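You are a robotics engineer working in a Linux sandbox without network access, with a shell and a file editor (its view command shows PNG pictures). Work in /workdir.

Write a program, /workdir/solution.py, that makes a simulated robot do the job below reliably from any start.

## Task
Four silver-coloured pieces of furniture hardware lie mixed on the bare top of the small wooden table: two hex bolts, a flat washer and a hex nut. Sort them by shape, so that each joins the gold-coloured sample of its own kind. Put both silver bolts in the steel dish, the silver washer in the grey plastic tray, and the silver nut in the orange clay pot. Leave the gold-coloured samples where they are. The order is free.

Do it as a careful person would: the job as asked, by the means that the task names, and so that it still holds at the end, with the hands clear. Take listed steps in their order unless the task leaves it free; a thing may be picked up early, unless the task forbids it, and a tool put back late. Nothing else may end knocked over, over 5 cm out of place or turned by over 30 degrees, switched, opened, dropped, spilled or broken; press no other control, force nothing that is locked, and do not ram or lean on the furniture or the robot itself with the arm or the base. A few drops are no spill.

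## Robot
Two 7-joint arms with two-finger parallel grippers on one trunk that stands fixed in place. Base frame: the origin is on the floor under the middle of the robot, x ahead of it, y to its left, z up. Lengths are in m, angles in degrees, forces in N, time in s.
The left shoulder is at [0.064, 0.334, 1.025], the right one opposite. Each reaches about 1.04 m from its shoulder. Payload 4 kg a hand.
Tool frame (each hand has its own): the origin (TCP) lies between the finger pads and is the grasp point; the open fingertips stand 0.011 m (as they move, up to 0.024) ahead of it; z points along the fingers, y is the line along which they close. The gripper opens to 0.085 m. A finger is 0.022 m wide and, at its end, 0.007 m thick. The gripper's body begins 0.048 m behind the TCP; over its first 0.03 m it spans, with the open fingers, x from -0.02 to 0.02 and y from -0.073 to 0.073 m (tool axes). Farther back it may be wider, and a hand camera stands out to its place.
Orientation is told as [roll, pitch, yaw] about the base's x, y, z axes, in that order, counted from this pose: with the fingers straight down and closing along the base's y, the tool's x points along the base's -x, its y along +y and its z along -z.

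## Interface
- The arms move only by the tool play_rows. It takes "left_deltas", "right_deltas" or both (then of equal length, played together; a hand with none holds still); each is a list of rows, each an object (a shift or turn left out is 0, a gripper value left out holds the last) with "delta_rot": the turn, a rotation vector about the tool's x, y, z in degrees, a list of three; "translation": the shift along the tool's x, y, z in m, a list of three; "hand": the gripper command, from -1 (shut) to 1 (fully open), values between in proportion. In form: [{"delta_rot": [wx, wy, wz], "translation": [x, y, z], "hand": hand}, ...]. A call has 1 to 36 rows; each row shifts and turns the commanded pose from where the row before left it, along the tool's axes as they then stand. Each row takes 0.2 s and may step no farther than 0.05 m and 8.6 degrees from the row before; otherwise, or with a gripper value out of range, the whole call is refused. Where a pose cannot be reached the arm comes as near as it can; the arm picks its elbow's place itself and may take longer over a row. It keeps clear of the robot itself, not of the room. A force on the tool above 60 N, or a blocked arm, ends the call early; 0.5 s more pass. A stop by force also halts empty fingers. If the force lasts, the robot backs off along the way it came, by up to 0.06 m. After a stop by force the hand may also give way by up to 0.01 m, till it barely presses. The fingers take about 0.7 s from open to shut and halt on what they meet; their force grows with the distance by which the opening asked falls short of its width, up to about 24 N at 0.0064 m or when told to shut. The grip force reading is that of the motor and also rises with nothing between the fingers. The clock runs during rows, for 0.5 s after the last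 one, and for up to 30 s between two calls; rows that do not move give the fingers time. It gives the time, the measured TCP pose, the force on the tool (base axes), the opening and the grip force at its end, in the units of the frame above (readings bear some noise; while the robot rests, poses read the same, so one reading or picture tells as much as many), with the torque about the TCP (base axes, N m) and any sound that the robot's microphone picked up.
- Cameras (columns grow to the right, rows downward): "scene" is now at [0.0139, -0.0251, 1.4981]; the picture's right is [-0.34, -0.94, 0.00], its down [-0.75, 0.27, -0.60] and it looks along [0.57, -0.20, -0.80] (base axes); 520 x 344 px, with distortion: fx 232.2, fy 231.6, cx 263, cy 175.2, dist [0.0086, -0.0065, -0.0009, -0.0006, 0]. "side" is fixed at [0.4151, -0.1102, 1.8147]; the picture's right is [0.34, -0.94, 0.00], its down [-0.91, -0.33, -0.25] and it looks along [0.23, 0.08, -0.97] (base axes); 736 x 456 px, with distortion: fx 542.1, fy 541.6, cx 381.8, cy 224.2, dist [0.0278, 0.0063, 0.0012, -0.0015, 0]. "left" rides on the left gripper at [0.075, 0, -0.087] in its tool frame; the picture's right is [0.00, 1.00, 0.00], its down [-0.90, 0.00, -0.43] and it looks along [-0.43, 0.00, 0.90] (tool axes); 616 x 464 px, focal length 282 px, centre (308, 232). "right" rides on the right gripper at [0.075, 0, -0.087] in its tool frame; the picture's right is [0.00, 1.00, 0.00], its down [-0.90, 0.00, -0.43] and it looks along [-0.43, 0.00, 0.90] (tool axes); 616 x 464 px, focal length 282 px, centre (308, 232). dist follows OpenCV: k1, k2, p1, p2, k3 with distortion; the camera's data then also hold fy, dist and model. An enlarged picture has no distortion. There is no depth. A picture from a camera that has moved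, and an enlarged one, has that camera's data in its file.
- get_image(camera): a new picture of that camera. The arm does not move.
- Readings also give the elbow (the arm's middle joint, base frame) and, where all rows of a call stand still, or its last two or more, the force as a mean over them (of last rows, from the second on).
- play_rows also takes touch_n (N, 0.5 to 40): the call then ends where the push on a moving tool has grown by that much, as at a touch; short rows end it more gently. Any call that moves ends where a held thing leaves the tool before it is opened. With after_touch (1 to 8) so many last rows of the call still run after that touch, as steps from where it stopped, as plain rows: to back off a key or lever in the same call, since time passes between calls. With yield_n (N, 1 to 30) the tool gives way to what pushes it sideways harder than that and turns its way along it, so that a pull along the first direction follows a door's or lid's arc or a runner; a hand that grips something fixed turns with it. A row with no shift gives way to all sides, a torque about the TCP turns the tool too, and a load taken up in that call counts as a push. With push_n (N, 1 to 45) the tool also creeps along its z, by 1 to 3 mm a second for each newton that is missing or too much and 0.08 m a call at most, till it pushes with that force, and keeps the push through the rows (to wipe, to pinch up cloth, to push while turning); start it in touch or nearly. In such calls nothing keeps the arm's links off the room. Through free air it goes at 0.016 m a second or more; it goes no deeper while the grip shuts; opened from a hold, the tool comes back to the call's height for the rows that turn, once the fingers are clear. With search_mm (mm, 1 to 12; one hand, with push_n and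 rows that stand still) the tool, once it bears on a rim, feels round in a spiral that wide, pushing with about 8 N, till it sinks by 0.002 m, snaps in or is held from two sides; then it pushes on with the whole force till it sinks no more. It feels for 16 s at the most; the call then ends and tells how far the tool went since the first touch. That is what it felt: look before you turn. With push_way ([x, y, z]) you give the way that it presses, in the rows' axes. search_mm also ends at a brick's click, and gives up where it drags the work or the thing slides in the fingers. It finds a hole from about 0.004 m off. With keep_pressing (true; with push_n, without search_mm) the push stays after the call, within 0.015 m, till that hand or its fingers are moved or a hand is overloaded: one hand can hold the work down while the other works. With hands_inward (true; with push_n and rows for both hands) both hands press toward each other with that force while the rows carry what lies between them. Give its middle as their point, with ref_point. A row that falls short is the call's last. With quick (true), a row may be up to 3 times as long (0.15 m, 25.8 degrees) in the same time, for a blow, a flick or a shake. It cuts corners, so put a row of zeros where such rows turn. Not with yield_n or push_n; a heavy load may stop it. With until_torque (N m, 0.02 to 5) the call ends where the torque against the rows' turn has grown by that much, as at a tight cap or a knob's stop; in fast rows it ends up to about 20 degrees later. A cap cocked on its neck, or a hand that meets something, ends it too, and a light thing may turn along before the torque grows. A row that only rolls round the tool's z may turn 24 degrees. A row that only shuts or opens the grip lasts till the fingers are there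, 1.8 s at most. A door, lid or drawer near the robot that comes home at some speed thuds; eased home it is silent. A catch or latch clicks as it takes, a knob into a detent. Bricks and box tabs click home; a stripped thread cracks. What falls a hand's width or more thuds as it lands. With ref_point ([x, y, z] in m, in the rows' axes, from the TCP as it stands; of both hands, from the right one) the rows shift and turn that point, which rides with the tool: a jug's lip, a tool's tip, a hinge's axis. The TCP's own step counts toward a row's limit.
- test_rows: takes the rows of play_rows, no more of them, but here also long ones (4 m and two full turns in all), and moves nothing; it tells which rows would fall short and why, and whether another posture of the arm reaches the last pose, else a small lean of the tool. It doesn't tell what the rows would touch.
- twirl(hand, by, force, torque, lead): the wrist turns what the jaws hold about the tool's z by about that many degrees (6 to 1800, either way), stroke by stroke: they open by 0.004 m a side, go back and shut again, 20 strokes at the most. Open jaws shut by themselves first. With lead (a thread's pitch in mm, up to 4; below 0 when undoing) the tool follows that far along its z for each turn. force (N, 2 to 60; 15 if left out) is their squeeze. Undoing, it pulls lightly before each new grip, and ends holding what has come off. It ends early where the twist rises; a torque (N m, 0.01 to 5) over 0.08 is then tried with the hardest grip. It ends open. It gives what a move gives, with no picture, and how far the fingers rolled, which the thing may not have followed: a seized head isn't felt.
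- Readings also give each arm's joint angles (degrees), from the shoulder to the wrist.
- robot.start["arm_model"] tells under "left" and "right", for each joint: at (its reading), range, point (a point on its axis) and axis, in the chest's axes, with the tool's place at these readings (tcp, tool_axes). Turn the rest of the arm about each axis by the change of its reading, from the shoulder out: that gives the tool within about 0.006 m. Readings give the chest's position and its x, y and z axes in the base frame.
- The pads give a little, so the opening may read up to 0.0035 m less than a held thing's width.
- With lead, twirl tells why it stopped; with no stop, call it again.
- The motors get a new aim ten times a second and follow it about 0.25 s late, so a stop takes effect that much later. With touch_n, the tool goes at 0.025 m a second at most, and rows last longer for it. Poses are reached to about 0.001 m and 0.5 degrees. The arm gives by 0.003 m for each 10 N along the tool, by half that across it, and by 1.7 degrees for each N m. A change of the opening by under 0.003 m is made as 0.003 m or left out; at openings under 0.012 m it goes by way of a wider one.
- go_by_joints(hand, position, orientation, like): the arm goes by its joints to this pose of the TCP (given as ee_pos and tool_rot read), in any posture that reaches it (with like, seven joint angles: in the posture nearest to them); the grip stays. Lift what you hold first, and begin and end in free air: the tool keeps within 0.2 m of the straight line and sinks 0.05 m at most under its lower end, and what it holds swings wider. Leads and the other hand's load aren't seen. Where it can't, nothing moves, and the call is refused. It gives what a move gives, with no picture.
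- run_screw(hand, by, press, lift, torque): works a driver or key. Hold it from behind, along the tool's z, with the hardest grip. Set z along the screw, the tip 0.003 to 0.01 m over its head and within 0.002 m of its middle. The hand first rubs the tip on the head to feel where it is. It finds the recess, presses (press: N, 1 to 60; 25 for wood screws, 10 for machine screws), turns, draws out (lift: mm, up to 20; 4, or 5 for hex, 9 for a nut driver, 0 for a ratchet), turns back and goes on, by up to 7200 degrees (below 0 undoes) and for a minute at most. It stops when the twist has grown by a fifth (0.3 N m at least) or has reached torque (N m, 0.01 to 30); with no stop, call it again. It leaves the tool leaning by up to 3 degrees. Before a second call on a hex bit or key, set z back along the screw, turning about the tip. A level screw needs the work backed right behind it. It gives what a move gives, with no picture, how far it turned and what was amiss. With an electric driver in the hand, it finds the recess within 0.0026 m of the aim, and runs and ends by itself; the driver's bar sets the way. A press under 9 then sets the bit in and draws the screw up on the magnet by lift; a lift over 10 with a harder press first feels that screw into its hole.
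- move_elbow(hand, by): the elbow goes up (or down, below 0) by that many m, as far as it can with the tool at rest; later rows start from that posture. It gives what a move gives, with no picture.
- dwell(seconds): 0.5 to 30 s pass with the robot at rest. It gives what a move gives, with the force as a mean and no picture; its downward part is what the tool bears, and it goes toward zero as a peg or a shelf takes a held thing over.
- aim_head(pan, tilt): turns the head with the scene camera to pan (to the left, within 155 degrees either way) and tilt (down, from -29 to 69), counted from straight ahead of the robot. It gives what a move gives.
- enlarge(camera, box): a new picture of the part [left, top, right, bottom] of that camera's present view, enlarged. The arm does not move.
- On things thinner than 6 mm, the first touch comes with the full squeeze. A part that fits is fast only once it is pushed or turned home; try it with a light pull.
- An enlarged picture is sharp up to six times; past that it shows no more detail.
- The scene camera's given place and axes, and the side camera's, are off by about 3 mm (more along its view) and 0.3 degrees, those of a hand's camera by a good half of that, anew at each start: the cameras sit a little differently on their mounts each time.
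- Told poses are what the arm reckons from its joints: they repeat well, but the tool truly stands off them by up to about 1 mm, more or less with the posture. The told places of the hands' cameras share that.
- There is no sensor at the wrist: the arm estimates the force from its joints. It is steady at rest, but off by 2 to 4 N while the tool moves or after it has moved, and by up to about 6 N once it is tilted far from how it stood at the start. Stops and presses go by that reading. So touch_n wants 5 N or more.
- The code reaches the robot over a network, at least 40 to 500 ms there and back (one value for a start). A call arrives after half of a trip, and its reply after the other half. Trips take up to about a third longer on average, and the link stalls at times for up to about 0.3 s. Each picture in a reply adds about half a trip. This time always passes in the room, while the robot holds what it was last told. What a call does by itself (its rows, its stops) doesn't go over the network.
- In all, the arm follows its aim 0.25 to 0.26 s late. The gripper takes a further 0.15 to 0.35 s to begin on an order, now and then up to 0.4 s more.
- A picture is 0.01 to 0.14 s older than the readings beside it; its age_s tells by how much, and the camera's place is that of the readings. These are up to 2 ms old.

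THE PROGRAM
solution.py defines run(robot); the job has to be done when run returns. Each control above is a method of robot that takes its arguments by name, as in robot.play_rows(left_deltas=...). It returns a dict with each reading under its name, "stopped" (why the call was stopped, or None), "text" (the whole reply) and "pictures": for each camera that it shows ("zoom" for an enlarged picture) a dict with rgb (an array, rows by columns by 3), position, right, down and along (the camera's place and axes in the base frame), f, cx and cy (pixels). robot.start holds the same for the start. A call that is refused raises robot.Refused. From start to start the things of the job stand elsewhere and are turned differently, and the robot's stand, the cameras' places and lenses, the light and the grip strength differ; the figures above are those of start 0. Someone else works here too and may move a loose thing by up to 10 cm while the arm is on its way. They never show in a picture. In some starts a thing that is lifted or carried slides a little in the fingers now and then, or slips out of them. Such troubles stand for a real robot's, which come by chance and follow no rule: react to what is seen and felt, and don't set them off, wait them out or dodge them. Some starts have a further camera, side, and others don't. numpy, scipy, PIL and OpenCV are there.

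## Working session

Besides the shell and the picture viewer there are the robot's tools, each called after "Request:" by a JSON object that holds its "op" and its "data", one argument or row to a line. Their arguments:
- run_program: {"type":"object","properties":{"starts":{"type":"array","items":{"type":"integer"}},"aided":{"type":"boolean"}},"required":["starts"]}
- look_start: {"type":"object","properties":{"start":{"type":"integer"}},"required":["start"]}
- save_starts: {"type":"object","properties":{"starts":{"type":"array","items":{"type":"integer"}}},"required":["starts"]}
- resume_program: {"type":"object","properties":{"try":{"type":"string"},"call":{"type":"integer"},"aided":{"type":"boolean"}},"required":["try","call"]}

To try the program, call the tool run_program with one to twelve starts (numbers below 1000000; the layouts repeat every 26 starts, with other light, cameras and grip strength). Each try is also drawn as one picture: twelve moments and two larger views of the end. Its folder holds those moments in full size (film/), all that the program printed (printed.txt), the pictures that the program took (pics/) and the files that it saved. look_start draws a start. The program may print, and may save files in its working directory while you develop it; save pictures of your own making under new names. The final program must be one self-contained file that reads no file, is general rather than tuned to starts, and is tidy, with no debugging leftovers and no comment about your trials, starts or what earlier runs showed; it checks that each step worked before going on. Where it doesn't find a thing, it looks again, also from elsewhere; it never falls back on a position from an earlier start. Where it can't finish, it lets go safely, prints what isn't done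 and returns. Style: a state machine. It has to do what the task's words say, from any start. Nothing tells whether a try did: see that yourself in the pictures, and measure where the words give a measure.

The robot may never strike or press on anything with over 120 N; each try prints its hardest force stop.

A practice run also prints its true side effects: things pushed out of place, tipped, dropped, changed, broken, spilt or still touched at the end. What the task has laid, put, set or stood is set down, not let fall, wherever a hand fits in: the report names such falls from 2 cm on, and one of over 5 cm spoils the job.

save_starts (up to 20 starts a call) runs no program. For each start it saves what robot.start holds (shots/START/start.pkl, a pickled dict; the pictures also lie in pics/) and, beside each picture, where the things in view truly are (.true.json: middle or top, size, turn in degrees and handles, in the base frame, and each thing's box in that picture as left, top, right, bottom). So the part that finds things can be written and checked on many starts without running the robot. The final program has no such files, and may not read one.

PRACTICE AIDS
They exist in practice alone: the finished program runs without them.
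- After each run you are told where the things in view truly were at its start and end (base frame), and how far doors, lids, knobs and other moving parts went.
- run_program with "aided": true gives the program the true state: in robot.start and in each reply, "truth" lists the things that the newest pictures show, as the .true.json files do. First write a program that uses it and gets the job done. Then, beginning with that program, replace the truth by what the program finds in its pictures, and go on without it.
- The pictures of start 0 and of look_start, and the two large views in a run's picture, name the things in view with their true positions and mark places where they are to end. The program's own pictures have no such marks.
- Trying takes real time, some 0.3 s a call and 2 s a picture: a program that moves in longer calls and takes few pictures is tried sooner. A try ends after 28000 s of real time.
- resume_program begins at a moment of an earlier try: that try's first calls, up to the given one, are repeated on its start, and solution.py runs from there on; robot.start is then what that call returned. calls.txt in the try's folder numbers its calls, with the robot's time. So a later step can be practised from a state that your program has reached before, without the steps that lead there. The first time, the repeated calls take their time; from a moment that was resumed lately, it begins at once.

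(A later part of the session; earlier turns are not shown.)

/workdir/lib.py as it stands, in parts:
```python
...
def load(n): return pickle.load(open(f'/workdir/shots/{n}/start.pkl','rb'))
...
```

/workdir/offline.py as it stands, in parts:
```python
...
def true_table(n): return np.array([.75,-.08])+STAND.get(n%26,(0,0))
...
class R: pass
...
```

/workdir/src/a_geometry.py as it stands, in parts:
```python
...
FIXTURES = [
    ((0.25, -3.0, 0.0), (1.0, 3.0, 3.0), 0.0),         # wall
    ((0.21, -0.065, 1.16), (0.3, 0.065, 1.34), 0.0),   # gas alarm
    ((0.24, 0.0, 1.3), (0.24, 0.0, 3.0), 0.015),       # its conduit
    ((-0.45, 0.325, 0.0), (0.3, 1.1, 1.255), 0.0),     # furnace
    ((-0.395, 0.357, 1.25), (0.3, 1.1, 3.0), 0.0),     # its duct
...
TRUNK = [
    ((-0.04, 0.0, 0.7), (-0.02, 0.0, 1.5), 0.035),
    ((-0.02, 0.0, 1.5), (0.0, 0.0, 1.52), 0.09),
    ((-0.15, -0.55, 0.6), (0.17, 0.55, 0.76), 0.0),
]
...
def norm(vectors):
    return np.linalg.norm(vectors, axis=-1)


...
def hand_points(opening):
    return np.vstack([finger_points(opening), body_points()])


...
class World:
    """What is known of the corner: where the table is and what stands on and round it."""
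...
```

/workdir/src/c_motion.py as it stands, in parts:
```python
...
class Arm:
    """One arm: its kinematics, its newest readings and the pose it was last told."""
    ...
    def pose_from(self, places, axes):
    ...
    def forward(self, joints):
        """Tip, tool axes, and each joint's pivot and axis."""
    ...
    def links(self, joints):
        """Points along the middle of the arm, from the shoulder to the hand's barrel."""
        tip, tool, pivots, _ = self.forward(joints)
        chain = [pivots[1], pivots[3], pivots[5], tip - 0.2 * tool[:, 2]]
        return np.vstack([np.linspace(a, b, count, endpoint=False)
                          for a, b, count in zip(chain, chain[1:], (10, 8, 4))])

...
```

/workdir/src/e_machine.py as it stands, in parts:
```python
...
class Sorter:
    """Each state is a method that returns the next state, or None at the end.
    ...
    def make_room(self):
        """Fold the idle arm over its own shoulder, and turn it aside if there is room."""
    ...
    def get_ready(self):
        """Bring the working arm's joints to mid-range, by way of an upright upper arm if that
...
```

```bash
cd /workdir && cat src/e_machine.py && cat sw.py
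```

```text
# ----------------------------------------------------------------------------------------
# The state machine
# ----------------------------------------------------------------------------------------

class Sorter:
    """Each state is a method that returns the next state, or None at the end.

    orient -> make_room -> get_ready -> survey -> choose -> [study] -> inspect -> approach
    -> [drag -> inspect -> approach] -> take -> carry -> lower -> let_go -> confirm
    -> choose ... -> survey -> finish.
    A Setback in any state leads to recover.
    """
    # Where to look for things: offsets from the middle of the table, and distance.
    OVERVIEWS = [((0, 0), 0.55), ((-0.12, 0.12), 0.40), ((-0.12, -0.15), 0.40),
                 ((0.10, -0.15), 0.35), ((0.10, 0.12), 0.35), ((0, 0.22), 0.25),
                 ((0, -0.25), 0.25), ((0.17, 0.2), 0.22)]
    GRIP_RANGE = {"bolt": (0.005, 0.056), "washer": (0.030, 0.044), "nut": (0.009, 0.031)}
    TOUCH = 7
    HOVER = 0.035
    MOST_SETBACKS = 24
    MOST_DRAGS = 10

    def __init__(self, robot):
        self.robot = robot
        self.arm, self.idle = Arm(robot, "right"), Arm(robot, "left")
        self.world = self.camera_error = None
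        self.looks = {}
        self.sorted = Counter()
        self.failures = []
        self.astray = set()
        self.setbacks = self.drags = 0
        self.part = self.grip = self.slide = self.set_down = None
        self.ready = self.holding = False

    def run(self):
        state = self.orient
        while state:
            try:
                state = state()
            except (Setback, self.robot.Refused) as trouble:
                print(f"{state.__name__}: {trouble}")
                self.setbacks += 1
                state = self.recover if self.setbacks < self.MOST_SETBACKS + 3 else None
        missing = WANTED - self.sorted
        for kind, count in missing.items():
            print(f"Not done: {count} {kind} not seen in the {VESSEL_FOR[kind]}.")
        if not missing:
            print("Done: all four parts were seen in their vessels.")

    # States

    def orient(self):
        """Find the table, and with it the fixtures round it, before an arm moves."""
        hands = {arm.side: hand_clouds(arm.pose, arm.opening) for arm in (self.arm, self.idle)}
        views = [View(picture, hands.get(camera, ()))
                 for camera, picture in self.robot.start["pictures"].items()]
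        table = find_table(views)
        for pan in (0, 35, -35):
            if table is None:
                self.robot.aim_head(pan=pan, tilt=45)
                views.append(View(self.robot.get_image(camera="scene")["pictures"]["scene"]))
                table = find_table(views)
        if table is None:
            print("The table is not to be seen.")
            return None
        self.world = World(table)
        self.camera_error = mounting_error(View(self.robot.start["pictures"]["right"]),
                                           self.arm.pose, self.arm.opening)
        return self.make_room

    def make_room(self):
        """Fold the idle arm over its own shoulder, and turn it aside if there is room."""
        idle, world = self.idle, self.world
        roll = np.clip(np.degrees(idle.joints[6]), -160, 160)
        world.other_arm = self.arm.spheres()
        folds = [idle.facing(idle.heading(idle.pose) + by * DEG, [-30, swivel, 85, 0, 110, roll])
                 for by in (0, -15, 15, -30) for swivel in (0, -20, 20)]
        idle.swing(max(folds, key=lambda fold: min(idle.swing_gap([fold], world), 0.04)))
        aside = [idle.facing(heading * DEG, [-20, 0, 70, 0, 110, roll]) for heading in (70, 45)]
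        aside = [posture for posture in aside if idle.swing_gap([posture], world) > 0.04]
        if aside:
            idle.swing(aside[0])
        return self.get_ready

    def get_ready(self):
        """Bring the working arm's joints to mid-range, by way of an upright upper arm if that
        keeps the elbow farther from the room."""
        arm, world = self.arm, self.world
        self.ready = True
        world.other_arm = self.idle.spheres()
        middle = arm.facing(np.clip(arm.heading(arm.pose), 10 * DEG, 40 * DEG),
                            [5, 0, 85, 0, 85, 0])
        upright = arm.joints * [1, 0, 1, 1, 0, 1, 1]
        for posture in max([middle], [upright, middle],
                           key=lambda way: min(arm.swing_gap(way, world), 0.04)):
            arm.swing(posture)
        return self.survey

    def survey(self):
        """Look over the table, from more and more places while anything is missing.
        A part that left the fingers and is not on the table is looked for in its vessel."""
        world, complete = self.world, False
        for offset, distance in self.OVERVIEWS:
            if not self.go_to_see(at_height(world.table + offset, 0), distance):
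                continue
            view = self.snap()
            if not world.vessels:
                table = find_table([view])
                if table is not None and norm(table - world.table) < 0.04:
                    world.table = table
            self.take_in(view)
            sure = sum(self.failures_at(part) < 2 for part in world.parts)
            complete = sure >= sum((WANTED - self.sorted).values())
            if complete and len(world.vessels) == len(VESSEL_FOR):
                break
        if len(world.vessels) < len(VESSEL_FOR):
            raise Setback("a vessel is not to be seen")
        missing = WANTED - self.sorted - Counter(part.kind for part in world.parts)
        if not complete and self.astray & set(missing):
            self.part = Thing((self.astray & set(missing)).pop(), np.zeros(2))
            return self.confirm
        return self.choose if world.parts else self.finish

    def choose(self):
        """Pick the part that has given the least trouble, and of those the nearest."""
        if not self.world.parts:
            return self.survey
        self.part = min(self.world.parts, key=lambda part: (
            self.failures_at(part), norm(part.xy - self.arm.shoulder[:2])))
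        return self.inspect if VESSEL_FOR[self.part.kind] in self.looks else self.study

    def study(self):
        """Look into the part's vessel before anything is put there."""
        vessel = self.home()
        look = self.looks[vessel.kind] = self.look_into(vessel)
        vessel.contents = find_sample(look.view, vessel)
        return self.choose

    def inspect(self):
        """Look closely at what the part is and how it lies."""
        world, part = self.world, self.part
        if not self.go_to_see(part.middle(), 0.21, part):
            raise Setback(f"there is no way to look at the {part.kind}")
        wide = self.snap()
        self.take_in(wide)
        seen = nearest_to(part, find_parts(self.close_up(wide, part), world), 0.03)
        world.forget(part)
        if seen is None:
            raise Setback(f"no {part.kind} is where one was seen")
        world.forget(seen)
        world.parts.append(seen)
        self.part = seen
        return self.approach if VESSEL_FOR[seen.kind] in self.looks else self.study

    def approach(self):
        """Go to just over the best grip. A part that lies awkwardly is dragged out first;
        after trouble, the other of the two ways is tried."""
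        grips = ranked_grips(self.arm, self.world, self.part)
        awkward = not grips or grips[0].cost > AWKWARD_COST
        drag_first = awkward != bool(self.failures_at(self.part) % 2)
        if drag_first and self.go_to_drag():
            return self.drag
        for grip in grips[:25]:
            rows = plan_visit(self.arm, self.world, grip.pose, hand_points(grip.opening),
                              self.HOVER)
            if rows is not None:
                self.move(rows, grip.opening)
                self.grip = grip
                return self.take
        if not drag_first and self.go_to_drag():
            return self.drag
        raise Setback(f"there is no way to grip the {self.part.kind}")

    def drag(self):
        """Press lightly on the part and slide it into the open."""
        arm, (start, end) = self.arm, self.slide
        self.check_part()
        self.descend(raised(start, 0.004), hand_points(0.0), 0.008)
        self.feel_down(f"the {self.part.kind}")
        pressed = raised(arm.pose, -0.003)
        stopped = arm.play(between([arm.pose, pressed, pressed, pressed + end - start], 0.005))
        if stopped:
            raise Setback(stopped)
        self.part.xy = self.part.xy + (end - start)[:2]
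        self.rise()
        return self.inspect

    def take(self):
        """See that the part is still there, go down, and shut the fingers on it."""
        arm, grip, part = self.arm, self.grip, self.part
        self.check_part()
        self.descend(grip.pose, hand_points(grip.opening), 0.002)
        if arm.settle(0.001) > 0.001:
            arm.play([grip.pose])
        if grip.sink > 0.0015:
            arm.set_opening(grip.width + Grip.SNUG)
            self.descend(raised(arm.pose, -grip.sink), hand_points(grip.width), grip.sink)
        if part.kind == "washer":
            self.pinch_off_table()
        arm.set_opening(0.0)
        self.holding = True
        self.check_hold(f"the fingers missed the {part.kind}")
        self.world.forget(part)
        self.astray.add(part.kind)
        grip.width = arm.opening
        return self.carry

    def carry(self):
        """Carry the part, low and round the other vessels, to just over its set-down."""
        arm, world, grip = self.arm, self.world, self.grip
        vessel = world.vessels[VESSEL_FOR[grip.part.kind]]
        others = [other for other in world.vessels.values() if other is not vessel]
        for _, pose in set_downs(arm, world, world.relief(), grip)[:20]:
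            rows = plan_visit(arm, world, pose, grip.loaded_hand(), 0.01, others)
            if rows is not None:
                self.set_down = pose
                self.move(rows)
                return self.lower
        raise Setback(f"there is no way to the {vessel.kind}")

    def lower(self):
        """See that the vessel is still there, and lower the part into it."""
        self.check_vessel()
        self.descend(self.set_down, self.grip.loaded_hand(), 0.012)
        self.check_vessel()
        return self.let_go

    def let_go(self):
        self.release()
        return self.confirm

    def confirm(self):
        """See that the part has joined its sample."""
        kind, vessel = self.part.kind, self.home()
        look = self.look_into(vessel)
        newcomer = find_newcomer(self.looks[vessel.kind], look, kind)
        self.astray.discard(kind)
        if newcomer is None:
            raise Setback(f"the {kind} is not to be seen in the {vessel.kind}")
        self.looks[vessel.kind] = look
        vessel.contents.append(newcomer)
        self.sorted[kind] += 1
        print(f"A {kind} is in the {vessel.kind}.")
        return self.choose

    def recover(self):
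        """Get clear and begin again from what is seen and felt now."""
        if not self.ready:
            return self.get_ready if self.world else self.orient
        if self.part:
            self.failures.append(self.part.xy)
        if not self.holding:
            self.arm.set_opening(max(self.arm.opening, 0.013))
        self.rise()
        given_up = self.setbacks >= self.MOST_SETBACKS
        if self.holding:
            again = self.good_hold() and self.failures_at(self.part) % 3 and not given_up
            return self.carry if again else self.put_back
        return self.finish if given_up else self.survey

    def put_back(self):
        """Lay the part down again where it was taken."""
        rows = plan_visit(self.arm, self.world, self.grip.pose, self.grip.loaded_hand(), 0.02)
        if rows is None:
            raise Setback(f"there is no way to put the {self.part.kind} back")
        self.move(rows)
        self.descend(self.grip.pose, self.grip.loaded_hand(), 0.015)
        self.release()
        return self.recover

    def finish(self):
        """Leave the hand high and clear."""
        if self.arm.pose[2] < TOP + 0.15:
            self.go_to_see(at_height(self.world.table, 0), 0.5)
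        return None

    # Moves that the states share

    def hand_shape(self):
        return self.grip.loaded_hand() if self.holding else hand_points(self.arm.opening)

    def move(self, rows, opening=None):
        """Go through free air."""
        stopped = self.arm.play(rows, opening)
        lag = self.arm.settle()
        self.check_hold()
        if stopped or lag > 0.012:
            raise Setback(stopped or "the hand ended off its aim")

    def descend(self, pose, shape, slack):
        """Go down to a pose, feeling the way. A touch within `slack` of it counts as there."""
        rows = self.arm.leaned_clear(between([self.arm.pose, pose], 0.004), self.world, shape)
        stopped = self.arm.play(rows, touch_n=self.TOUCH)
        self.check_hold()
        short = self.arm.pose[2] - pose[2]
        if stopped and short > slack:
            raise Setback(f"the hand met something {short * 1000:.0f} mm early")
        if stopped:
            self.arm.play([raised(self.arm.pose, 0.0005)])

    def feel_down(self, what):
        """Go a short way straight down, until the fingers touch."""
        pose = self.arm.pose
        if not self.arm.play(between([pose, raised(pose, -0.02)], 0.001), touch_n=6):
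            raise Setback(f"the fingers did not feel {what}")

    def pinch_off_table(self):
        """Let the fingertips skim the top, and meet a flat part too gently to ride over it."""
        arm = self.arm
        self.feel_down("the table")
        growth = fingertip_reach(self.grip.width) - fingertip_reach(arm.opening)
        arm.play([raised(arm.pose, growth - 0.0005)])
        arm.set_opening(self.grip.width - 0.004)

    def release(self):
        self.holding = False
        self.arm.play([self.arm.pose] * 3, self.grip.release())
        if self.arm.opening < self.grip.width + 0.002:
            self.arm.play([self.arm.pose] * 4, self.grip.release() + 0.003)
        self.rise()

    def rise(self):
        """Go straight up until the hand is over all that stands near it."""
        arm, shape = self.arm, self.hand_shape()
        lift = self.world.relief().rise(carried(arm.pose, shape), 0.03) + 0.03
        if lift > 0.002:
            rows = between([arm.pose, raised(arm.pose, lift)], 0.01)
            self.move(arm.leaned_clear(rows, self.world, shape))

    def go_to(self, poses):
        """Travel, with the fingers opening wide, to the first of these poses that the arm
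        can get to."""
        self.arm.lift_elbow()
        for pose in poses:
            rows = plan_travel(self.arm, self.world, pose, hand_points(FULL_OPENING), 0.04, tries=8)
            if rows is not None:
                self.move(rows, FULL_OPENING)
                return True
        return False

    def go_to_see(self, point, distance, part=None):
        """Go where the camera shows a point; after trouble with a part, to another such place."""
        poses = viewpoints(self.arm, self.world, point, distance, part)
        poses = list(itertools.islice(poses, 24))
        skip = 5 * self.failures_at(part) if part else 0
        return self.go_to(poses[skip:] + poses[:skip])

    def go_to_drag(self):
        """Travel, with the fingers shutting, to just over the part, if a drag can help."""
        if self.drags >= self.MOST_DRAGS:
            return False
        for start, end in possible_drags(self.arm, self.world, self.part):
            rows = plan_visit(self.arm, self.world, start, hand_points(0.0), 0.025, onward=[end])
            if rows is not None:
                self.drags += 1
                self.slide = start, end
                self.move(rows, 0.0)
                return True
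        return False

    # Checks that the states share

    def home(self):
        return self.world.vessels[VESSEL_FOR[self.part.kind]]

    def failures_at(self, part):
        return sum(norm(place - part.xy) < 0.03 for place in self.failures)

    def good_hold(self):
        least, most = self.GRIP_RANGE[self.part.kind]
        return least < self.arm.opening < most

    def check_hold(self, message=None):
        if self.holding and not self.good_hold():
            self.arm.play([self.arm.pose] * 2)
            self.holding = self.arm.opening > 0.0015
            raise Setback(message or f"the {self.part.kind} has slipped")

    def check_part(self):
        view = self.snap()
        if seen_gone(view, self.part):
            self.world.forget(self.part)
            self.take_in(view)
            raise Setback(f"the {self.part.kind} is not where it was")

    def check_vessel(self):
        view = self.snap()
        if seen_gone(view, self.home()):
            self.take_in(view)
            raise Setback(f"the {self.home().kind} is not where it was")

    def view_of(self, picture):
        hidden = hand_clouds(self.arm.measured, self.arm.opening)
        if self.holding:
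            hidden.append(carried(self.arm.measured, self.grip.in_hand(self.grip.part.surface())))
        shift = attitude(self.arm.measured) @ self.camera_error
        return View(picture, hidden, shift).balanced(self.world)

    def snap(self):
        return self.view_of(self.robot.get_image(camera="right")["pictures"]["right"])

    def close_up(self, wide, thing):
        """An enlarged view of a thing and the wood round it."""
        pixels = wide.project(thing.place(ring(RADIUS[thing.kind] + 0.03, HEIGHT[thing.kind] / 2)))
        size = wide.size * min((np.ptp(pixels, axis=0) / wide.size).max(), 1)
        corner = np.clip((pixels.min(0) + pixels.max(0) - size) / 2, 0, wide.size - size)
        box = [int(value) for value in (*corner, *(corner + size))]
        return self.view_of(self.robot.enlarge(camera="right", box=box)["pictures"]["zoom"])

    def take_in(self, view):
        """Bring the world up to date with a view: things that are new, moved or gone."""
        world = self.world
        for vessel in find_vessels(view, world):
            known = world.vessels.setdefault(vessel.kind, vessel)
            if norm(known.xy - vessel.xy) > 0.015:
                known.move_to(vessel)
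        seen = find_parts(view, world)
        kept = [part for part in world.parts
                if nearest_to(part, seen, 0.015) or share_in_sight(view.eye, world, part) < 1
                or np.isnan(view.grey(surroundings(part), 0.01)).any()]
        kept = [part for part in kept if world.is_bare(part.xy)]
        world.parts = kept + [part for part in seen if not nearest_to(part, kept, 0.025)]

    def look_into(self, vessel):
        """A close look at a vessel, from the same pose as last time if it hasn't moved."""
        last = self.looks.get(vessel.kind)
        unmoved = last and norm(last.vessel.xy - vessel.xy) < 0.015
        if not (unmoved and self.go_to([last.pose]) or self.go_to_see(vessel.middle(), 0.25)):
            raise Setback(f"there is no way to look into the {vessel.kind}")
        wide = self.snap()
        self.take_in(wide)
        view = self.close_up(wide, vessel)
        seen = fit(view, vessel, 0.012, 4 * DEG if vessel.kind == "tray" else 0.0)
        if seen is None:
            raise Setback(f"the {vessel.kind} is not where it was")
        vessel.move_to(seen)
        return Look(self.arm.pose, view, seen)


def nearest_to(thing, others, within):
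    near = [other for other in others if norm(other.xy - thing.xy) < within]
    return min(near, key=lambda other: norm(other.xy - thing.xy), default=None)


def run(robot):
    Sorter(robot).run()
from offline import *
exec(open('src/e_machine.py').read())
def fake(self,j):
    g=self.swing_gap([j],W); OUT.append('%s%s g%.0f'%(self.side[0],np.degrees(j[:3]).round().astype(int).tolist(),g*1000))
    self.joints=j; t,a,_,_=self.forward(j); self.pose=self.pose_from(t,a)
Arm.swing=fake
for n in map(int,sys.argv[1:]):
    r=R(); r.start=load(n); s=Sorter(r); W=s.world=World(true_table(n)); OUT=[]
    s.make_room(); s.get_ready()
    if len([o for o in OUT if o[0]=='r'])>1 or min(int(o.split('g')[1]) for o in OUT)<40: print(n,*OUT)
```

```bash
cd /workdir && cat src/a_geometry.py
```

```text
"""Sort two silver bolts, a washer and a nut into the vessels that hold their gold samples.

The left arm folds away and the right arm does the work. A state machine finds the table,
the vessels and the parts in pictures, plans each grip together with its set-down against
a model of the corner, and checks every step by sight or feel before it goes on.
Lengths are in metres and angles in radians, except where the robot wants degrees.
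"""
import itertools
from collections import Counter
from dataclasses import dataclass, field, replace

import cv2
import numpy as np
from scipy.spatial.transform import Rotation

DEG = np.pi / 180
UP = np.array([0.0, 0.0, 1.0])

VESSEL_FOR = {"bolt": "dish", "washer": "tray", "nut": "pot"}
WANTED = Counter(bolt=2, washer=1, nut=1)

# Sizes of the furniture and the things.
TOP = 0.800
TABLE_HALF = np.array([0.25, 0.30])
TRAY_HALF = np.array([0.094, 0.062])
FLOOR = {"dish": 0.004, "tray": 0.003, "pot": 0.005}
HEIGHT = {"dish": 0.031, "tray": 0.034, "pot": 0.078,
          "bolt": 0.020, "washer": 0.003, "nut": 0.013}
RADIUS = {"dish": 0.055, "tray": 0.113, "pot": 0.043,
          "bolt": 0.028, "washer": 0.020, "nut": 0.014}
NUT_FLATS = 0.024
HEAD_LENGTH, HEAD_RADIUS, SHANK_RADIUS, BOLT_AXIS = 0.008, 0.011, 0.006, 0.009

# Fixtures round the table as rounded boxes: low corner, high corner, rounding.
# x and y count from the middle of the table, z from the floor.
FIXTURES = [
    ((0.25, -3.0, 0.0), (1.0, 3.0, 3.0), 0.0),         # wall
    ((0.21, -0.065, 1.16), (0.3, 0.065, 1.34), 0.0),   # gas alarm
    ((0.24, 0.0, 1.3), (0.24, 0.0, 3.0), 0.015),       # its conduit
    ((-0.45, 0.325, 0.0), (0.3, 1.1, 1.255), 0.0),     # furnace
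    ((-0.395, 0.357, 1.25), (0.3, 1.1, 3.0), 0.0),     # its duct
    ((-0.52, 0.35, 0.6), (-0.4, 1.1, 1.05), 0.0),      # its controls
    ((0.035, 0.24, 1.10), (0.035, 0.4, 3.0), 0.06),    # its flue
    ((-0.75, -0.43, 0.0), (-0.75, -0.43, 3.0), 0.06),  # ceiling post
    ((-3.0, -0.2, 0.0), (-1.28, 3.0, 3.0), 0.0),       # shelves
]
# The robot's own mast, head and deck, in the base frame.
TRUNK = [
    ((-0.04, 0.0, 0.7), (-0.02, 0.0, 1.5), 0.035),
    ((-0.02, 0.0, 1.5), (0.0, 0.0, 1.52), 0.09),
    ((-0.15, -0.55, 0.6), (0.17, 0.55, 0.76), 0.0),
]

# A pose is [x, y, z, tilt_x, tilt_y, spin]: the place of the point TIP ahead of the TCP,
# a level rotation vector, and a turn about the vertical that is never wrapped.
TIP = 0.024
FINGERS_DOWN = np.diag([-1.0, 1.0, -1.0])
FULL_OPENING = 0.085
PAD_HALF = 0.011
CAMERA_PLACE = np.array([0.075, 0.0, -0.087 - TIP])


class Setback(Exception):
    """A step did not work out; the message says what was seen or felt."""


@dataclass
class Thing:
    """A part or a vessel. A bolt's yaw points at its head, a nut's at a corner."""
    kind: str
    xy: np.ndarray
    yaw: float = 0.0
    length: float = 0.051
    base: float = 0.0
    contents: list = field(default_factory=list)

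    def place(self, points):
        """Own frame to base frame."""
        return points @ turn(self.yaw).T + [*self.xy, TOP + self.base]

    def local(self, xy):
        return (xy - self.xy) @ turn(self.yaw)[:2, :2]

    def outside(self, xy):
        """How far places lie outside the thing, seen from above."""
        own = self.local(xy)
        if self.kind == "tray":
            return (np.abs(own) - TRAY_HALF).max(-1)
        return norm(own) - RADIUS[self.kind]

    def heights(self, xy):
        """Height of the thing's upper side over the table at these places."""
        own = self.local(xy)
        tall = HEIGHT[self.kind]
        if self.kind == "pot":
            return np.interp(norm(own), [0.023, 0.0335, 0.038, 0.0385, 0.043],
                             [FLOOR["pot"], 0.062, 0.062, tall, tall], right=0)
        if self.kind == "dish":
            return np.interp(norm(own), [0.037, 0.052, 0.055],
                             [FLOOR["dish"], tall, tall], right=0)
        if self.kind == "tray":
            return np.interp(self.outside(xy), [-0.007, -0.004, 0],
                             [FLOOR["tray"], tall, tall], right=0)
        if self.kind == "bolt":
            along, across = own[..., 0], np.abs(own[..., 1])
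            radius = np.where(along > self.length / 2 - HEAD_LENGTH, HEAD_RADIUS, SHANK_RADIUS)
            crown = BOLT_AXIS + np.sqrt(np.maximum(radius ** 2 - across ** 2, 0))
            return (self.base + crown) * (across < radius) * (np.abs(along) < self.length / 2)
        return (self.base + tall) * (self.outside(xy) < 0)

    def surface(self):
        """Points on a part, in the base frame."""
        if self.kind != "bolt":
            radius = RADIUS[self.kind]
            return self.place(np.vstack([ring(radius, 0), ring(radius / 2, 0),
                                         ring(radius, HEIGHT[self.kind])]))
        end = self.length / 2
        rings = [ring(SHANK_RADIUS, s, 8) for s in np.linspace(-end, end - HEAD_LENGTH, 6)]
        rings += [ring(BOLT_AXIS, s, 8) for s in (end - HEAD_LENGTH, end)]
        return self.place(np.vstack(rings)[:, [2, 0, 1]] + BOLT_AXIS * UP)

    def move_to(self, other):
        """Take another thing's place and turn, along with the contents."""
        for thing in self.contents:
            thing.xy = other.place(np.append(self.local(thing.xy), 0))[:2]
            thing.yaw += other.yaw - self.yaw
        self.xy, self.yaw = other.xy, other.yaw

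    def middle(self):
        return self.place(HEIGHT[self.kind] / 2 * UP)


def norm(vectors):
    return np.linalg.norm(vectors, axis=-1)


def bearing(vectors):
    return np.arctan2(vectors[..., 1], vectors[..., 0])


def wrap(angle, period=2 * np.pi):
    return (angle + period / 2) % period - period / 2


def turn(yaw):
    c, s = np.cos(yaw), np.sin(yaw)
    return np.array([[c, -s, 0], [s, c, 0], [0, 0, 1]])


def ring(radius, z, count=24):
    angles = np.arange(count) * 2 * np.pi / count
    return np.stack([radius * np.cos(angles), radius * np.sin(angles), np.full(count, z)], 1)


def combinations(*axes):
    return np.array(list(itertools.product(*axes)), float)


def lattice(low, high, step):
    """Places in a rectangle, as an array of rows (along x) by columns (along y) by 2."""
    axes = [np.arange(a, b + step / 2, step) for a, b in zip(low, high)]
    return np.stack(np.meshgrid(*axes, indexing="ij"), -1)


def at_height(places, height):
    """Points so high over places on the table."""
    return np.concatenate([places, np.full_like(places[..., :1], TOP + height)], -1)


def disc(radius):
    return cv2.getStructuringElement(cv2.MORPH_ELLIPSE, (2 * radius + 1,) * 2)


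def attitude(poses):
    """Tool axes (as matrix columns) of one pose or of many."""
    tilt = Rotation.from_rotvec(poses[..., 3:] * [1, 1, 0])
    spin = Rotation.from_rotvec(poses[..., 3:] * UP)
    return (tilt * spin).as_matrix() @ FINGERS_DOWN


def tool_axes(angles):
    """Tool axes from rows of yaw, lean (along the closing line) and pitch (about it)."""
    return Rotation.from_euler("ZXY", angles).as_matrix() @ FINGERS_DOWN


def carried(poses, points):
    """Where points that ride with the tool are at one pose or at many."""
    return points @ np.swapaxes(attitude(poses), -1, -2) + poses[..., None, :3]


def raised(pose, by):
    return pose + [0, 0, by, 0, 0, 0]


def fingertip_reach(opening):
    """How far the fingertips stand ahead of the pose's point; they swing on links."""
    return np.sqrt(0.0575 ** 2 - (opening / 2 - 0.0055) ** 2) - 0.033 - TIP


def finger_points(opening):
    """Points on the edges of the fingers and their links, in tool axes."""
    face, tip = opening / 2, fingertip_reach(opening)
    knuckle = (face + 0.031, tip - 0.050)
    root = (0.067, np.interp(opening, [0, 0.05, 0.085], [-0.088, -0.100, -0.112]))
    edges = [
        (PAD_HALF, (face, tip), (face + 0.007, tip)),
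        (PAD_HALF / 3, (face, tip), (face + 0.007, tip)),
        (PAD_HALF, (face + 0.007, tip), (face + 0.007, tip - 0.038)),
        (0.007, (face + 0.013, tip - 0.007), (face + 0.013, tip - 0.037)),
        (0.008, (face + 0.013, tip - 0.037), (face + 0.021, tip - 0.0415)),
        (0.012, (face + 0.023, tip - 0.0425), (face + 0.030, tip - 0.046)),
        (0.012, knuckle, root),
        (0.004, knuckle, root),
        (0.019, (face + 0.006, tip - 0.060), (0.015, -0.105)),
    ]
    side = [(x, *point) for x, a, b in edges
            for point in np.linspace(a, b, int(norm(np.subtract(a, b)) / 0.005) + 2)]
    return np.vstack([np.array(side) * mirror for mirror in combinations((1, -1), (1, -1), [1])])


def body_points():
    """Points on the rest of the hand: barrel, wrist, plug box, camera and sensor housing."""
    boxes = [((-0.054, -0.017, -0.145), (-0.036, 0.017, -0.108)),
             ((0.066, -0.014, -0.140), (0.098, 0.014, -0.108)),
             ((0.045, -0.046, -0.191), (0.079, 0.046, -0.164))]
    rings = [(0.039, -0.127), (0.040, -0.19), (0.044, -0.23), (0.048, -0.27),
             (0.055, -0.31), (0.055, -0.35), (0.045, -0.38)]
    return np.vstack([*(ring(radius, z, 16) for radius, z in rings),
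                      *(combinations(*np.linspace(a, b, 3).T) for a, b in boxes)])


def hand_points(opening):
    return np.vstack([finger_points(opening), body_points()])


def thinned(points, cell=0.012):
    """Fewer points that still span the same shape."""
    points = points[np.argsort(-norm(points[:, :2]))]
    return points[np.unique(np.round(points / cell), axis=0, return_index=True)[1]]


class Relief:
    """Height map of the table top with some things on it."""
    STEP = 0.001

    def __init__(self, table, things):
        self.low = table - TABLE_HALF - 0.08
        places = lattice(self.low, table + TABLE_HALF + 0.08, self.STEP)
        heights = np.zeros(places.shape[:2], np.float32)
        for thing in itertools.chain(things, *(t.contents for t in things)):
            ends = (thing.xy - self.low)[:, None] + np.array([-1.1, 1.1]) * RADIUS[thing.kind]
            patch = tuple(slice(*end) for end in np.maximum(ends / self.STEP, 0).astype(int))
            heights[patch] = np.maximum(heights[patch], thing.heights(places[patch]))
        self.widened = {0: heights + TOP}

    def rise(self, points, margin):
        """How far each set of points must go up to clear the things, widened by a margin."""
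        cells = round(margin / self.STEP)
        if cells not in self.widened:
            self.widened[cells] = cv2.dilate(self.widened[0], disc(cells))
        heights = self.widened[cells]
        index = tuple(np.clip((points[..., k] - self.low[k]) / self.STEP + 0.5,
                              0, heights.shape[k] - 1).astype(np.int32) for k in (0, 1))
        return (heights[index] - points[..., 2]).max(-1)


class World:
    """What is known of the corner: where the table is and what stands on and round it."""

    def __init__(self, table):
        self.table = table
        self.vessels = {}
        self.parts = []
        self.other_arm = []

    def relief(self, without=None):
        parts = [part for part in self.parts if part is not without]
        return Relief(self.table, [*self.vessels.values(), *parts])

    def gap(self, points):
        """Distance of each point from the nearest fixture or other part of the robot."""
        shift = np.append(self.table, 0)
        boxes = [(low + shift, high + shift, r) for low, high, r in FIXTURES]
        return np.min([norm(points - np.clip(points, low, high)) - r
                       for low, high, r in boxes + TRUNK + self.other_arm], axis=0)

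    def forget(self, part):
        self.parts = [other for other in self.parts if norm(other.xy - part.xy) > 0.015]

    def places(self, step):
        return lattice(self.table - TABLE_HALF, self.table + TABLE_HALF, step)

    def is_bare(self, xy):
        return (self.off_table(xy) < -0.004
                and all(vessel.outside(xy) > 0.003 for vessel in self.vessels.values()))

    def off_table(self, xy):
        return (np.abs(xy - self.table) - TABLE_HALF).max(-1)
```

```bash
cd /workdir && cat src/d_plan.py && OMP_NUM_THREADS=1 python3 sw.py $(seq 0 39)
```

```text
# ----------------------------------------------------------------------------------------
# Choosing grips and set-downs
# ----------------------------------------------------------------------------------------

@dataclass
class Grip:
    """How a part is taken: the pose, the opening before the grip, and the width between.
    A leaning hand can `sink` further once its fingers are SNUG round the part."""
    SNUG = 0.007

    part: Thing
    pose: np.ndarray
    angles: np.ndarray
    opening: float
    width: float
    sink: float
    cost: float

    def in_hand(self, points):
        return (points - self.pose[:3] + self.sink * UP) @ attitude(self.pose)

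    def release(self):
        return min(self.width + (0.005 if self.part.kind == "nut" else 0.007), FULL_OPENING)

    def loaded_hand(self):
        return np.vstack([hand_points(self.release()), self.in_hand(self.part.surface())])


@dataclass
class Style:
    """A family of grips. The part turns by `skew` as the fingers shut on it."""
    yaws: tuple
    leans: tuple
    pitches: np.ndarray
    width: float
    opening: float
    along: float = 0.0
    skew: float = 0.0
    cost: float = 0.0


# For each part: how high the fingertips and the point of contact are over the table, and
# what a pitch of 10 degrees costs. Round shanks and thin washers want the whole pad down low.
FINGERTIP_HEIGHT = {"bolt": 0.0005, "washer": 0.0005, "nut": 0.003}
CONTACT_HEIGHT = {"bolt": 0.007, "washer": 0.0015, "nut": 0.010}
PITCH_COST = {"bolt": 0.4, "washer": 3.5, "nut": 0.25}
AWKWARD_COST = 2.5


def grip_styles(part):
    """The ways to take a part, the plainest first."""
    pitches = np.arange(-55, 56, 5)
    styles = []
    for play, cost in ((0.016, 0.0), (0.009, 0.7)):
        if part.kind == "washer":
            width = 2 * RADIUS["washer"]
            styles.append(Style(range(0, 360, 10), (0,), np.arange(-36, 37, 2), width,
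                                width + play, cost=cost))
        elif part.kind == "nut":
            styles += [Style(range(0, 360, 60), (-6, 0, 6), pitches, NUT_FLATS,
                             NUT_FLATS + play + abs(skew) / 5000,
                             skew=skew * DEG, cost=cost + abs(skew) / 6) for skew in (0, -15, 15)]
        else:
            styles.append(Style((90, 270), (0,), pitches, part.length,
                                part.length + play + 0.004, cost=cost + 3))
            styles += [Style((0, 180), (-12, -6, 0, 6, 12), pitches, 2 * SHANK_RADIUS,
                             0.016 + play + abs(skew) / 2500, part.length / 2 - 0.023,
                             skew * DEG, cost + abs(skew) / 7)
                       for skew in (0, -10, 10, -20, 20, -30, 30)]
    return sorted(styles, key=lambda style: style.cost)


def pad_middle(pitch, depth):
    """Level offset from the tip of the middle of a pitched pad, so high over its low corner."""
    slope = np.maximum(np.abs(np.tan(pitch)), 1e-6)
    corner = PAD_HALF * np.cos(pitch)
    span = np.clip(depth * (slope + 1 / slope), 0.005, 2 * PAD_HALF / np.cos(pitch))
    return np.sign(pitch) * (corner + depth * slope - span / 2)


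def pose_costs(arm, world, relief, poses, shape):
    """What each pose costs for its twist and its lack of room; infinite if it cannot be had."""
    twist = np.abs(arm.twist(poses))
    fit = (arm.overreach(poses) < 0) & (twist < arm.MAX_TWIST)
    costs = np.where(fit, 0.15 * twist ** 2, np.inf)
    if fit.any():
        points = carried(poses[fit], shape)
        room = sum(relief.rise(points, margin) < 0 for margin in (0.002, 0.004, 0.007, 0.014))
        gap = world.gap(carried(poses[fit], thinned(shape))).min(-1)
        costs[fit] += np.array([np.inf, 3, 1.2, 0.4, 0])[room]
        costs[fit] += np.where(gap > arm.ROOM_GAP, 120 * np.maximum(0.022 - gap, 0), np.inf)
    return costs


def grips_in_style(arm, world, relief, part, style):
    """The grips of one style that are in reach and touch nothing else."""
    held = replace(part, yaw=part.yaw + style.skew)
    angles = combinations(style.yaws, style.leans, style.pitches) * DEG + [held.yaw, 0, 0]
    yaw, lean, pitch = angles.T
    axes = tool_axes(angles)
    ahead = np.stack([np.cos(yaw), np.sin(yaw), 0 * yaw], 1)
    height = FINGERTIP_HEIGHT[part.kind]
    places = (part.place(np.array([style.along, 0, height]))
              - ahead * pad_middle(pitch, CONTACT_HEIGHT[part.kind] - height)[:, None])
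    lowest = [(axes[:, 2] @ finger_points(opening).T).min(1)
              for opening in (style.opening, style.width + Grip.SNUG, style.width)]
    places[:, 2] -= np.min(lowest, axis=0)
    sinks = np.min(lowest[1:], axis=0) - np.min(lowest, axis=0)
    poses = arm.pose_from(places, axes)
    costs = (style.cost + PITCH_COST[part.kind] * np.abs(pitch) / (10 * DEG) + 60 * lean ** 2
             + pose_costs(arm, world, relief, poses, hand_points(style.opening)))
    return [Grip(held, poses[i], angles[i], style.opening, style.width, sinks[i], costs[i])
            for i in np.flatnonzero(np.isfinite(costs))]


def possible_grips(arm, world, relief, part):
    grips = []
    for style in grip_styles(part):
        if len(grips) > 20 and grips[20].cost < style.cost:
            break
        grips += grips_in_style(arm, world, relief, part, style)
        grips.sort(key=lambda grip: grip.cost)
    return grips


def set_downs(arm, world, relief, grip):
    """Lowest poses in which the hand can let a part go in its vessel: (cost, pose) pairs."""
    vessel = world.vessels[VESSEL_FOR[grip.part.kind]]
    half_height = HEIGHT[grip.part.kind] / 2
    span, step, margin, off_centre = {"pot": ((0.008, 0.008), 0.002, 0.001, 300),
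                                      "dish": ((0.030, 0.030), 0.003, 0.002, 20),
                                      "tray": ((0.060, 0.020), 0.010, 0.008, 5)}[vessel.kind]
    offsets = lattice(-np.array(span), span, step).reshape(-1, 2)
    offsets = offsets[norm(offsets) <= max(span)]
    spots = vessel.place(np.column_stack([offsets, np.full(len(offsets), FLOOR[vessel.kind])]))
    spot_cost = off_centre * norm(offsets)
    if vessel.kind == "tray":
        for other in vessel.contents:
            spot_cost += 100 * np.maximum(0.055 - norm(spots[:, :2] - other.xy), 0)

    lined_up = vessel.kind == "dish" and vessel.contents
    first = vessel.contents[0].yaw if lined_up else arm.heading(vessel.xy)
    angles = [(yaw, *tilt) for yaw in first + np.arange(0, 360, 15) * DEG
              for tilt in {tuple(grip.angles[1:]), (0, 0)}]
    middle = grip.in_hand(grip.part.middle())
    part = grip.in_hand(grip.part.surface())
    shape = grip.loaded_hand()
    inside = np.tile(np.append(vessel.xy, TOP + 0.55 * HEIGHT[vessel.kind]), (len(angles), 1))
    poses = arm.leaned_clear(arm.pose_from(inside, tool_axes(angles)), world, shape)
    poses = poses[np.abs(arm.twist(poses)) < arm.MAX_TWIST]

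    low_parts = np.vstack([finger_points(grip.release()), part]) - middle
    choices = []
    for axes in attitude(poses):
        fall = relief.rise(low_parts @ axes.T + spots[:, None], margin) - half_height
        cost = spot_cost + fall_cost(fall)
        if vessel.kind != "pot":
            heading = bearing(axes @ attitude(grip.pose).T @ turn(grip.part.yaw)[:, 0])
            lying = replace(grip.part, yaw=heading).surface() - grip.part.place(np.zeros(3))
            cost += 300 * relief.rise(lying + spots[:, None], margin)
        choices.append((np.argmin(cost), cost.min() - fall_cost(fall[np.argmin(cost)])))
    best, cost = map(np.array, zip(*choices))
    spare = 0.006 if grip.part.kind == "washer" else 0.001  # it may tip between the pads
    for _ in range(3):
        poses[:, :3] = spots[best] - attitude(poses) @ middle
        lift = relief.rise(carried(poses, shape), margin) + spare
        poses[:, 2] += lift
        poses = arm.leaned_clear(poses, world, shape)
    return sorted(zip(cost + fall_cost(lift - half_height - spare), poses), key=lambda pair: pair[0])


def fall_cost(fall):
    return 0.6 * (fall / 0.01) ** 2


def ranked_grips(arm, world, part):
    """Grips in the order of their own cost plus that of the best set-down they allow."""
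    relief = world.relief(without=part)
    prices, ranked = {}, []
    for grip in possible_grips(arm, world, relief, part):
        side = round((grip.angles[0] - grip.part.yaw) / DEG) if part.kind == "bolt" else 0
        hold = (side, *np.round(grip.angles[1:] / (5 * DEG)))
        if hold not in prices and len(prices) < (40 if part.kind == "nut" else 10):
            options = set_downs(arm, world, relief, grip)
            prices[hold] = options[0][0] if options else np.inf
        total = grip.cost + prices.get(hold, 20)
        if np.isfinite(total):
            ranked.append((total, grip))
    return [grip for _, grip in sorted(ranked, key=lambda pair: pair[0])]


def awkwardness(arm, world, things, places):
    """By how much, in all, places lack the reach and the room for a hand from straight above."""
    wrists = at_height(places, arm.HAND_LENGTH)
    lacks = [norm(wrists - arm.shoulder) - arm.WRIST_REACH + 0.015, world.off_table(places) + 0.04,
             0.09 - world.gap(wrists), 0.09 - world.gap(at_height(places, 0.12))]
    lacks += [0.6 * HEIGHT[thing.kind] + 0.025 - thing.outside(places) for thing in things]
    return np.clip(lacks, 0, None).sum(0)


def useful_shifts(arm, world, part):
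    """Straight slides that bring a part to an easier place and past all else, the best first."""
    things = [*world.vessels.values(), *(other for other in world.parts if other is not part)]
    shifts = np.vstack([ring(way, 0, 24)[:, :2] for way in (0.025, 0.05, 0.075, 0.1, 0.14, 0.18)])
    gains = (awkwardness(arm, world, things, part.xy) - 0.1 * norm(shifts)
             - awkwardness(arm, world, things, part.xy + shifts))
    tracks = np.linspace(0, shifts, 16, axis=1)[:, :, None] + part.surface()[:, :2]
    gaps = np.min([thing.outside(tracks).min(-1) for thing in things], axis=0)
    free = gaps.min(1) > np.minimum(gaps[:, 0], 0.005) - 0.0005
    free &= world.off_table(part.xy + shifts) < -0.025
    return [shifts[i] for i in np.argsort(-gains) if free[i] and gains[i] > 0.004]


def possible_drags(arm, world, part):
    """Pairs of poses between which the shut fingertips, pressing on a part, can slide it."""
    relief, shape = world.relief(without=part), hand_points(0.0)
    yaws, tilts = np.arange(0, 360, 15), np.arange(-42, 43, 6)
    angles = np.vstack([combinations(yaws, tilts, [0]), combinations(yaws, [0], tilts)]) * DEG
    if part.kind == "bolt":  # the lowest edge of the fingertips must lie across the shank
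        angles = angles[np.abs(np.sin(angles[:, 0] + np.pi / 2 * (angles[:, 2] != 0))) > 0.7]
    axes = tool_axes(angles + [part.yaw, 0, 0])
    corners = combinations((-PAD_HALF, PAD_HALF), (-0.006, 0.006), [0]) @ np.swapaxes(axes, 1, 2)
    lowest = corners[..., 2:] < corners[..., 2:].min(1, keepdims=True) + 1e-4
    crest = at_height(part.xy, part.heights(part.xy))
    poses = arm.pose_from(crest - (corners * lowest).sum(1) / lowest.sum(1), axes)
    costs = pose_costs(arm, world, relief, poses, shape) + 2 * norm(poses[:, 3:5])
    order = np.argsort(costs)[:min(60, np.isfinite(costs).sum())]
    poses, costs = poses[order], costs[order]
    for shift in useful_shifts(arm, world, part)[:12] if len(poses) else ():
        step = np.pad(shift, (0, 4))
        totals = costs + np.max([pose_costs(arm, world, relief, poses + share * step, shape)
                                 for share in np.linspace(0, 1, 8)], axis=0)
        for i in np.argsort(totals)[:min(3, np.isfinite(totals).sum())]:
            yield poses[i], poses[i] + step
2 l[60, -30, -20] g18 l[-70, -20, 0] g56 r[110, 0, 70] g41 r[10, 5, 0] g123
3 l[41, -30, -20] g34 l[-70, -20, 0] g72 r[14, 5, 0] g16
4 l[-54, -30, 20] g38 l[-70, -20, 0] g59 r[18, 5, 0] g66
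5 l[57, -30, 0] g34 l[-70, -20, 0] g59 r[17, 5, 0] g67
6 l[53, -30, -20] g16 l[-70, -20, 0] g55 r[18, 5, 0] g72
7 l[61, -30, -20] g13 l[-70, -20, 0] g56 r[120, 0, 71] g67 r[12, 5, 0] g123
8 l[55, -30, -20] g27 l[-70, -20, 0] g55 r[20, 5, 0] g75
9 l[36, -30, -20] g43 l[-70, -20, 0] g53 r[122, 0, 78] g44 r[10, 5, 0] g75
11 l[59, -30, -20] g10 l[-70, -20, 0] g55 r[113, 0, 62] g44 r[10, 5, 0] g123
14 l[63, -30, -20] g37 l[-70, -20, 0] g56 r[20, 5, 0] g74
17 l[58, -30, 0] g35 l[-70, -20, 0] g59 r[17, 5, 0] g64
20 l[54, -30, -20] g18 l[-70, -20, 0] g55 r[23, 5, 0] g75
24 l[41, -30, 0] g46 l[-70, -20, 0] g58 r[111, 0, 71] g19 r[10, 5, 0] g75
25 l[59, -30, 0] g39 l[-70, -20, 0] g59 r[27, 5, 0] g69
26 l[32, -30, -20] g48 l[-70, -20, 0] g52 r[118, 0, 81] g35 r[10, 5, 0] g75
27 l[32, -30, -20] g51 l[-70, -20, 0] g52 r[111, 0, 70] g20 r[10, 5, 0] g75
28 l[54, -30, -20] g36 l[-70, -20, 0] g54 r[10, 5, 0] g123
29 l[56, -30, -20] g33 l[-70, -20, 0] g72 r[13, 5, 0] g9
30 l[53, -30, -20] g12 l[-70, -20, 0] g56 r[19, 5, 0] g68
32 l[54, -30, -20] g15 l[-70, -20, 0] g55 r[15, 5, 0] g55
33 l[58, -30, -20] g9 l[-70, -20, 0] g56 r[15, 5, 0] g92
36 l[62, -30, -20] g23 l[-70, -20, 0] g56 r[33, 5, 0] g76
37 l[68, -30, -20] g34 l[-70, -20, 0] g56 r[124, 0, 74] g77 r[13, 5, 0] g123
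39 l[35, -30, 0] g60 l[-70, -20, 0] g72 r[131, 0, 73] g-14 r[14, 5, 0] g69
```

```bash
cd /workdir && cat > sw2.py <<'E'
from offline import *
exec(open('src/e_machine.py').read())
NAMES=['wall','alarm','conduit','furnace','duct','controls','flue','post','shelves','mast','head','deck']
def which(points,W):
    shift=np.append(W.table,0)
    boxes=[(low+shift,high+shift,r) for low,high,r in FIXTURES]+TRUNK+W.other_arm
    g=np.array([norm(points-np.clip(points,l,h))-r for l,h,r in boxes])
    i,j=np.unravel_index(g.argmin(),g.shape)
    return g.min(),(NAMES[i] if i<len(NAMES) else 'other%d'%(i-len(NAMES))),j
def fake(self,j):
    out=[]
    for k,p in enumerate(np.linspace(self.joints,j,11)):
        tip,tool,_,_=self.forward(p)
        a=which(hand_points(self.opening)@tool.T+tip,W); b=which(self.links(p),W)
        m=min((a[0],'hand-'+a[1]),(b[0]-self.LINK_RADIUS,'L%d-'%b[2]+b[1]))
        out.append(m)
    if min(out)[0]<0.036: print('  ',self.side,np.degrees(self.joints).round(),'->',np.degrees(j).round(),' '.join('%.0f:%s'%(g*1000,n) for g,n in out if g<0.05), 'start %.0f'%(out[0][0]*1000))
    self.joints=j; t,a,_,_=self.forward(j); self.pose=self.pose_from(t,a)
Arm.swing=fake
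for n in map(int,sys.argv[1:]):
    r=R(); r.start=load(n); s=Sorter(r); W=s.world=World(true_table(n)); print(n)
    s.make_room(); s.get_ready()
E
OMP_NUM_THREADS=1 python3 sw2.py 39 24 27 29 3 33 30 11 7
```

```text
39
   right [131. -31.  73.  80.  30. 107. 129.] -> [131.  -0.  73.  80.   0. 107. 129.] -14:L8-post -13:L8-post -13:L9-post -12:L10-post -7:L10-post 3:L10-post 15:L10-post 30:L10-post 47:L10-post start -14
24
   right [111. -22.  71.  85.  21. 102. 143.] -> [111.  -0.  71.  85.   0. 102. 143.] 19:L9-post 20:L10-post 22:L10-post 26:L10-post 31:L10-post 39:L10-post 47:L10-post start 19
27
   right [111. -22.  70.  85.  22. 102. 142.] -> [111.  -0.  70.  85.   0. 102. 142.] 20:L9-post 20:L10-post 22:L10-post 25:L10-post 31:L10-post 38:L10-post 46:L10-post start 20
29
   left [  8.  16. -25.  71.   7.  94. 148.] -> [ 56. -30. -20.  85.   0. 110. 148.] 24:hand-furnace 43:hand-furnace 44:hand-head 32:hand-head 41:hand-head start 24
   right [-51.  20. -91.  83.  20.  97. 143.] -> [13.  5.  0. 85.  0. 85.  0.] -1:L10-post 15:L10-post 28:L9-post 40:L8-post 50:L7-post start -1
3
   left [  2.  17. -34.  76.  10.  90. 145.] -> [ 41. -30. -20.  85.   0. 110. 145.] 25:hand-furnace 37:hand-furnace 45:hand-furnace 47:hand-head start 25
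   right [-48.  18. -85.  86.  18.  92. 144.] -> [14.  5.  0. 85.  0. 85.  0.] 6:L10-post 20:L10-post 33:L9-post 44:L9-post start 6
33
   left [ 17.  18. -16.  77.   5.  86. 147.] -> [ 58. -30. -20.  85.   0. 110. 147.] -10:L15-duct 17:hand-furnace 29:hand-furnace 35:hand-furnace 40:hand-furnace 45:hand-head 32:hand-head 40:hand-head start -10
30
   left [  5.  13. -25.  74.   6.  94. 152.] -> [ 53. -30. -20.  85.   0. 110. 152.] 0:hand-furnace 18:hand-furnace 34:hand-furnace 45:hand-furnace 39:hand-head 45:hand-head start 0
11
   left [ 14.  19. -24.  69.   8.  94. 144.] -> [ 59. -30. -20.  85.   0. 110. 144.] -11:L14-duct 22:L15-duct 34:hand-furnace 40:hand-furnace 46:hand-furnace 34:hand-head 24:hand-head 37:hand-head start -11
7
   left [ 13.  22. -28.  77.  10.  83. 140.] -> [ 61. -30. -20.  85.   0. 110. 140.] -13:L14-duct 28:L14-duct 21:hand-head 12:hand-head 27:hand-head start -13
```

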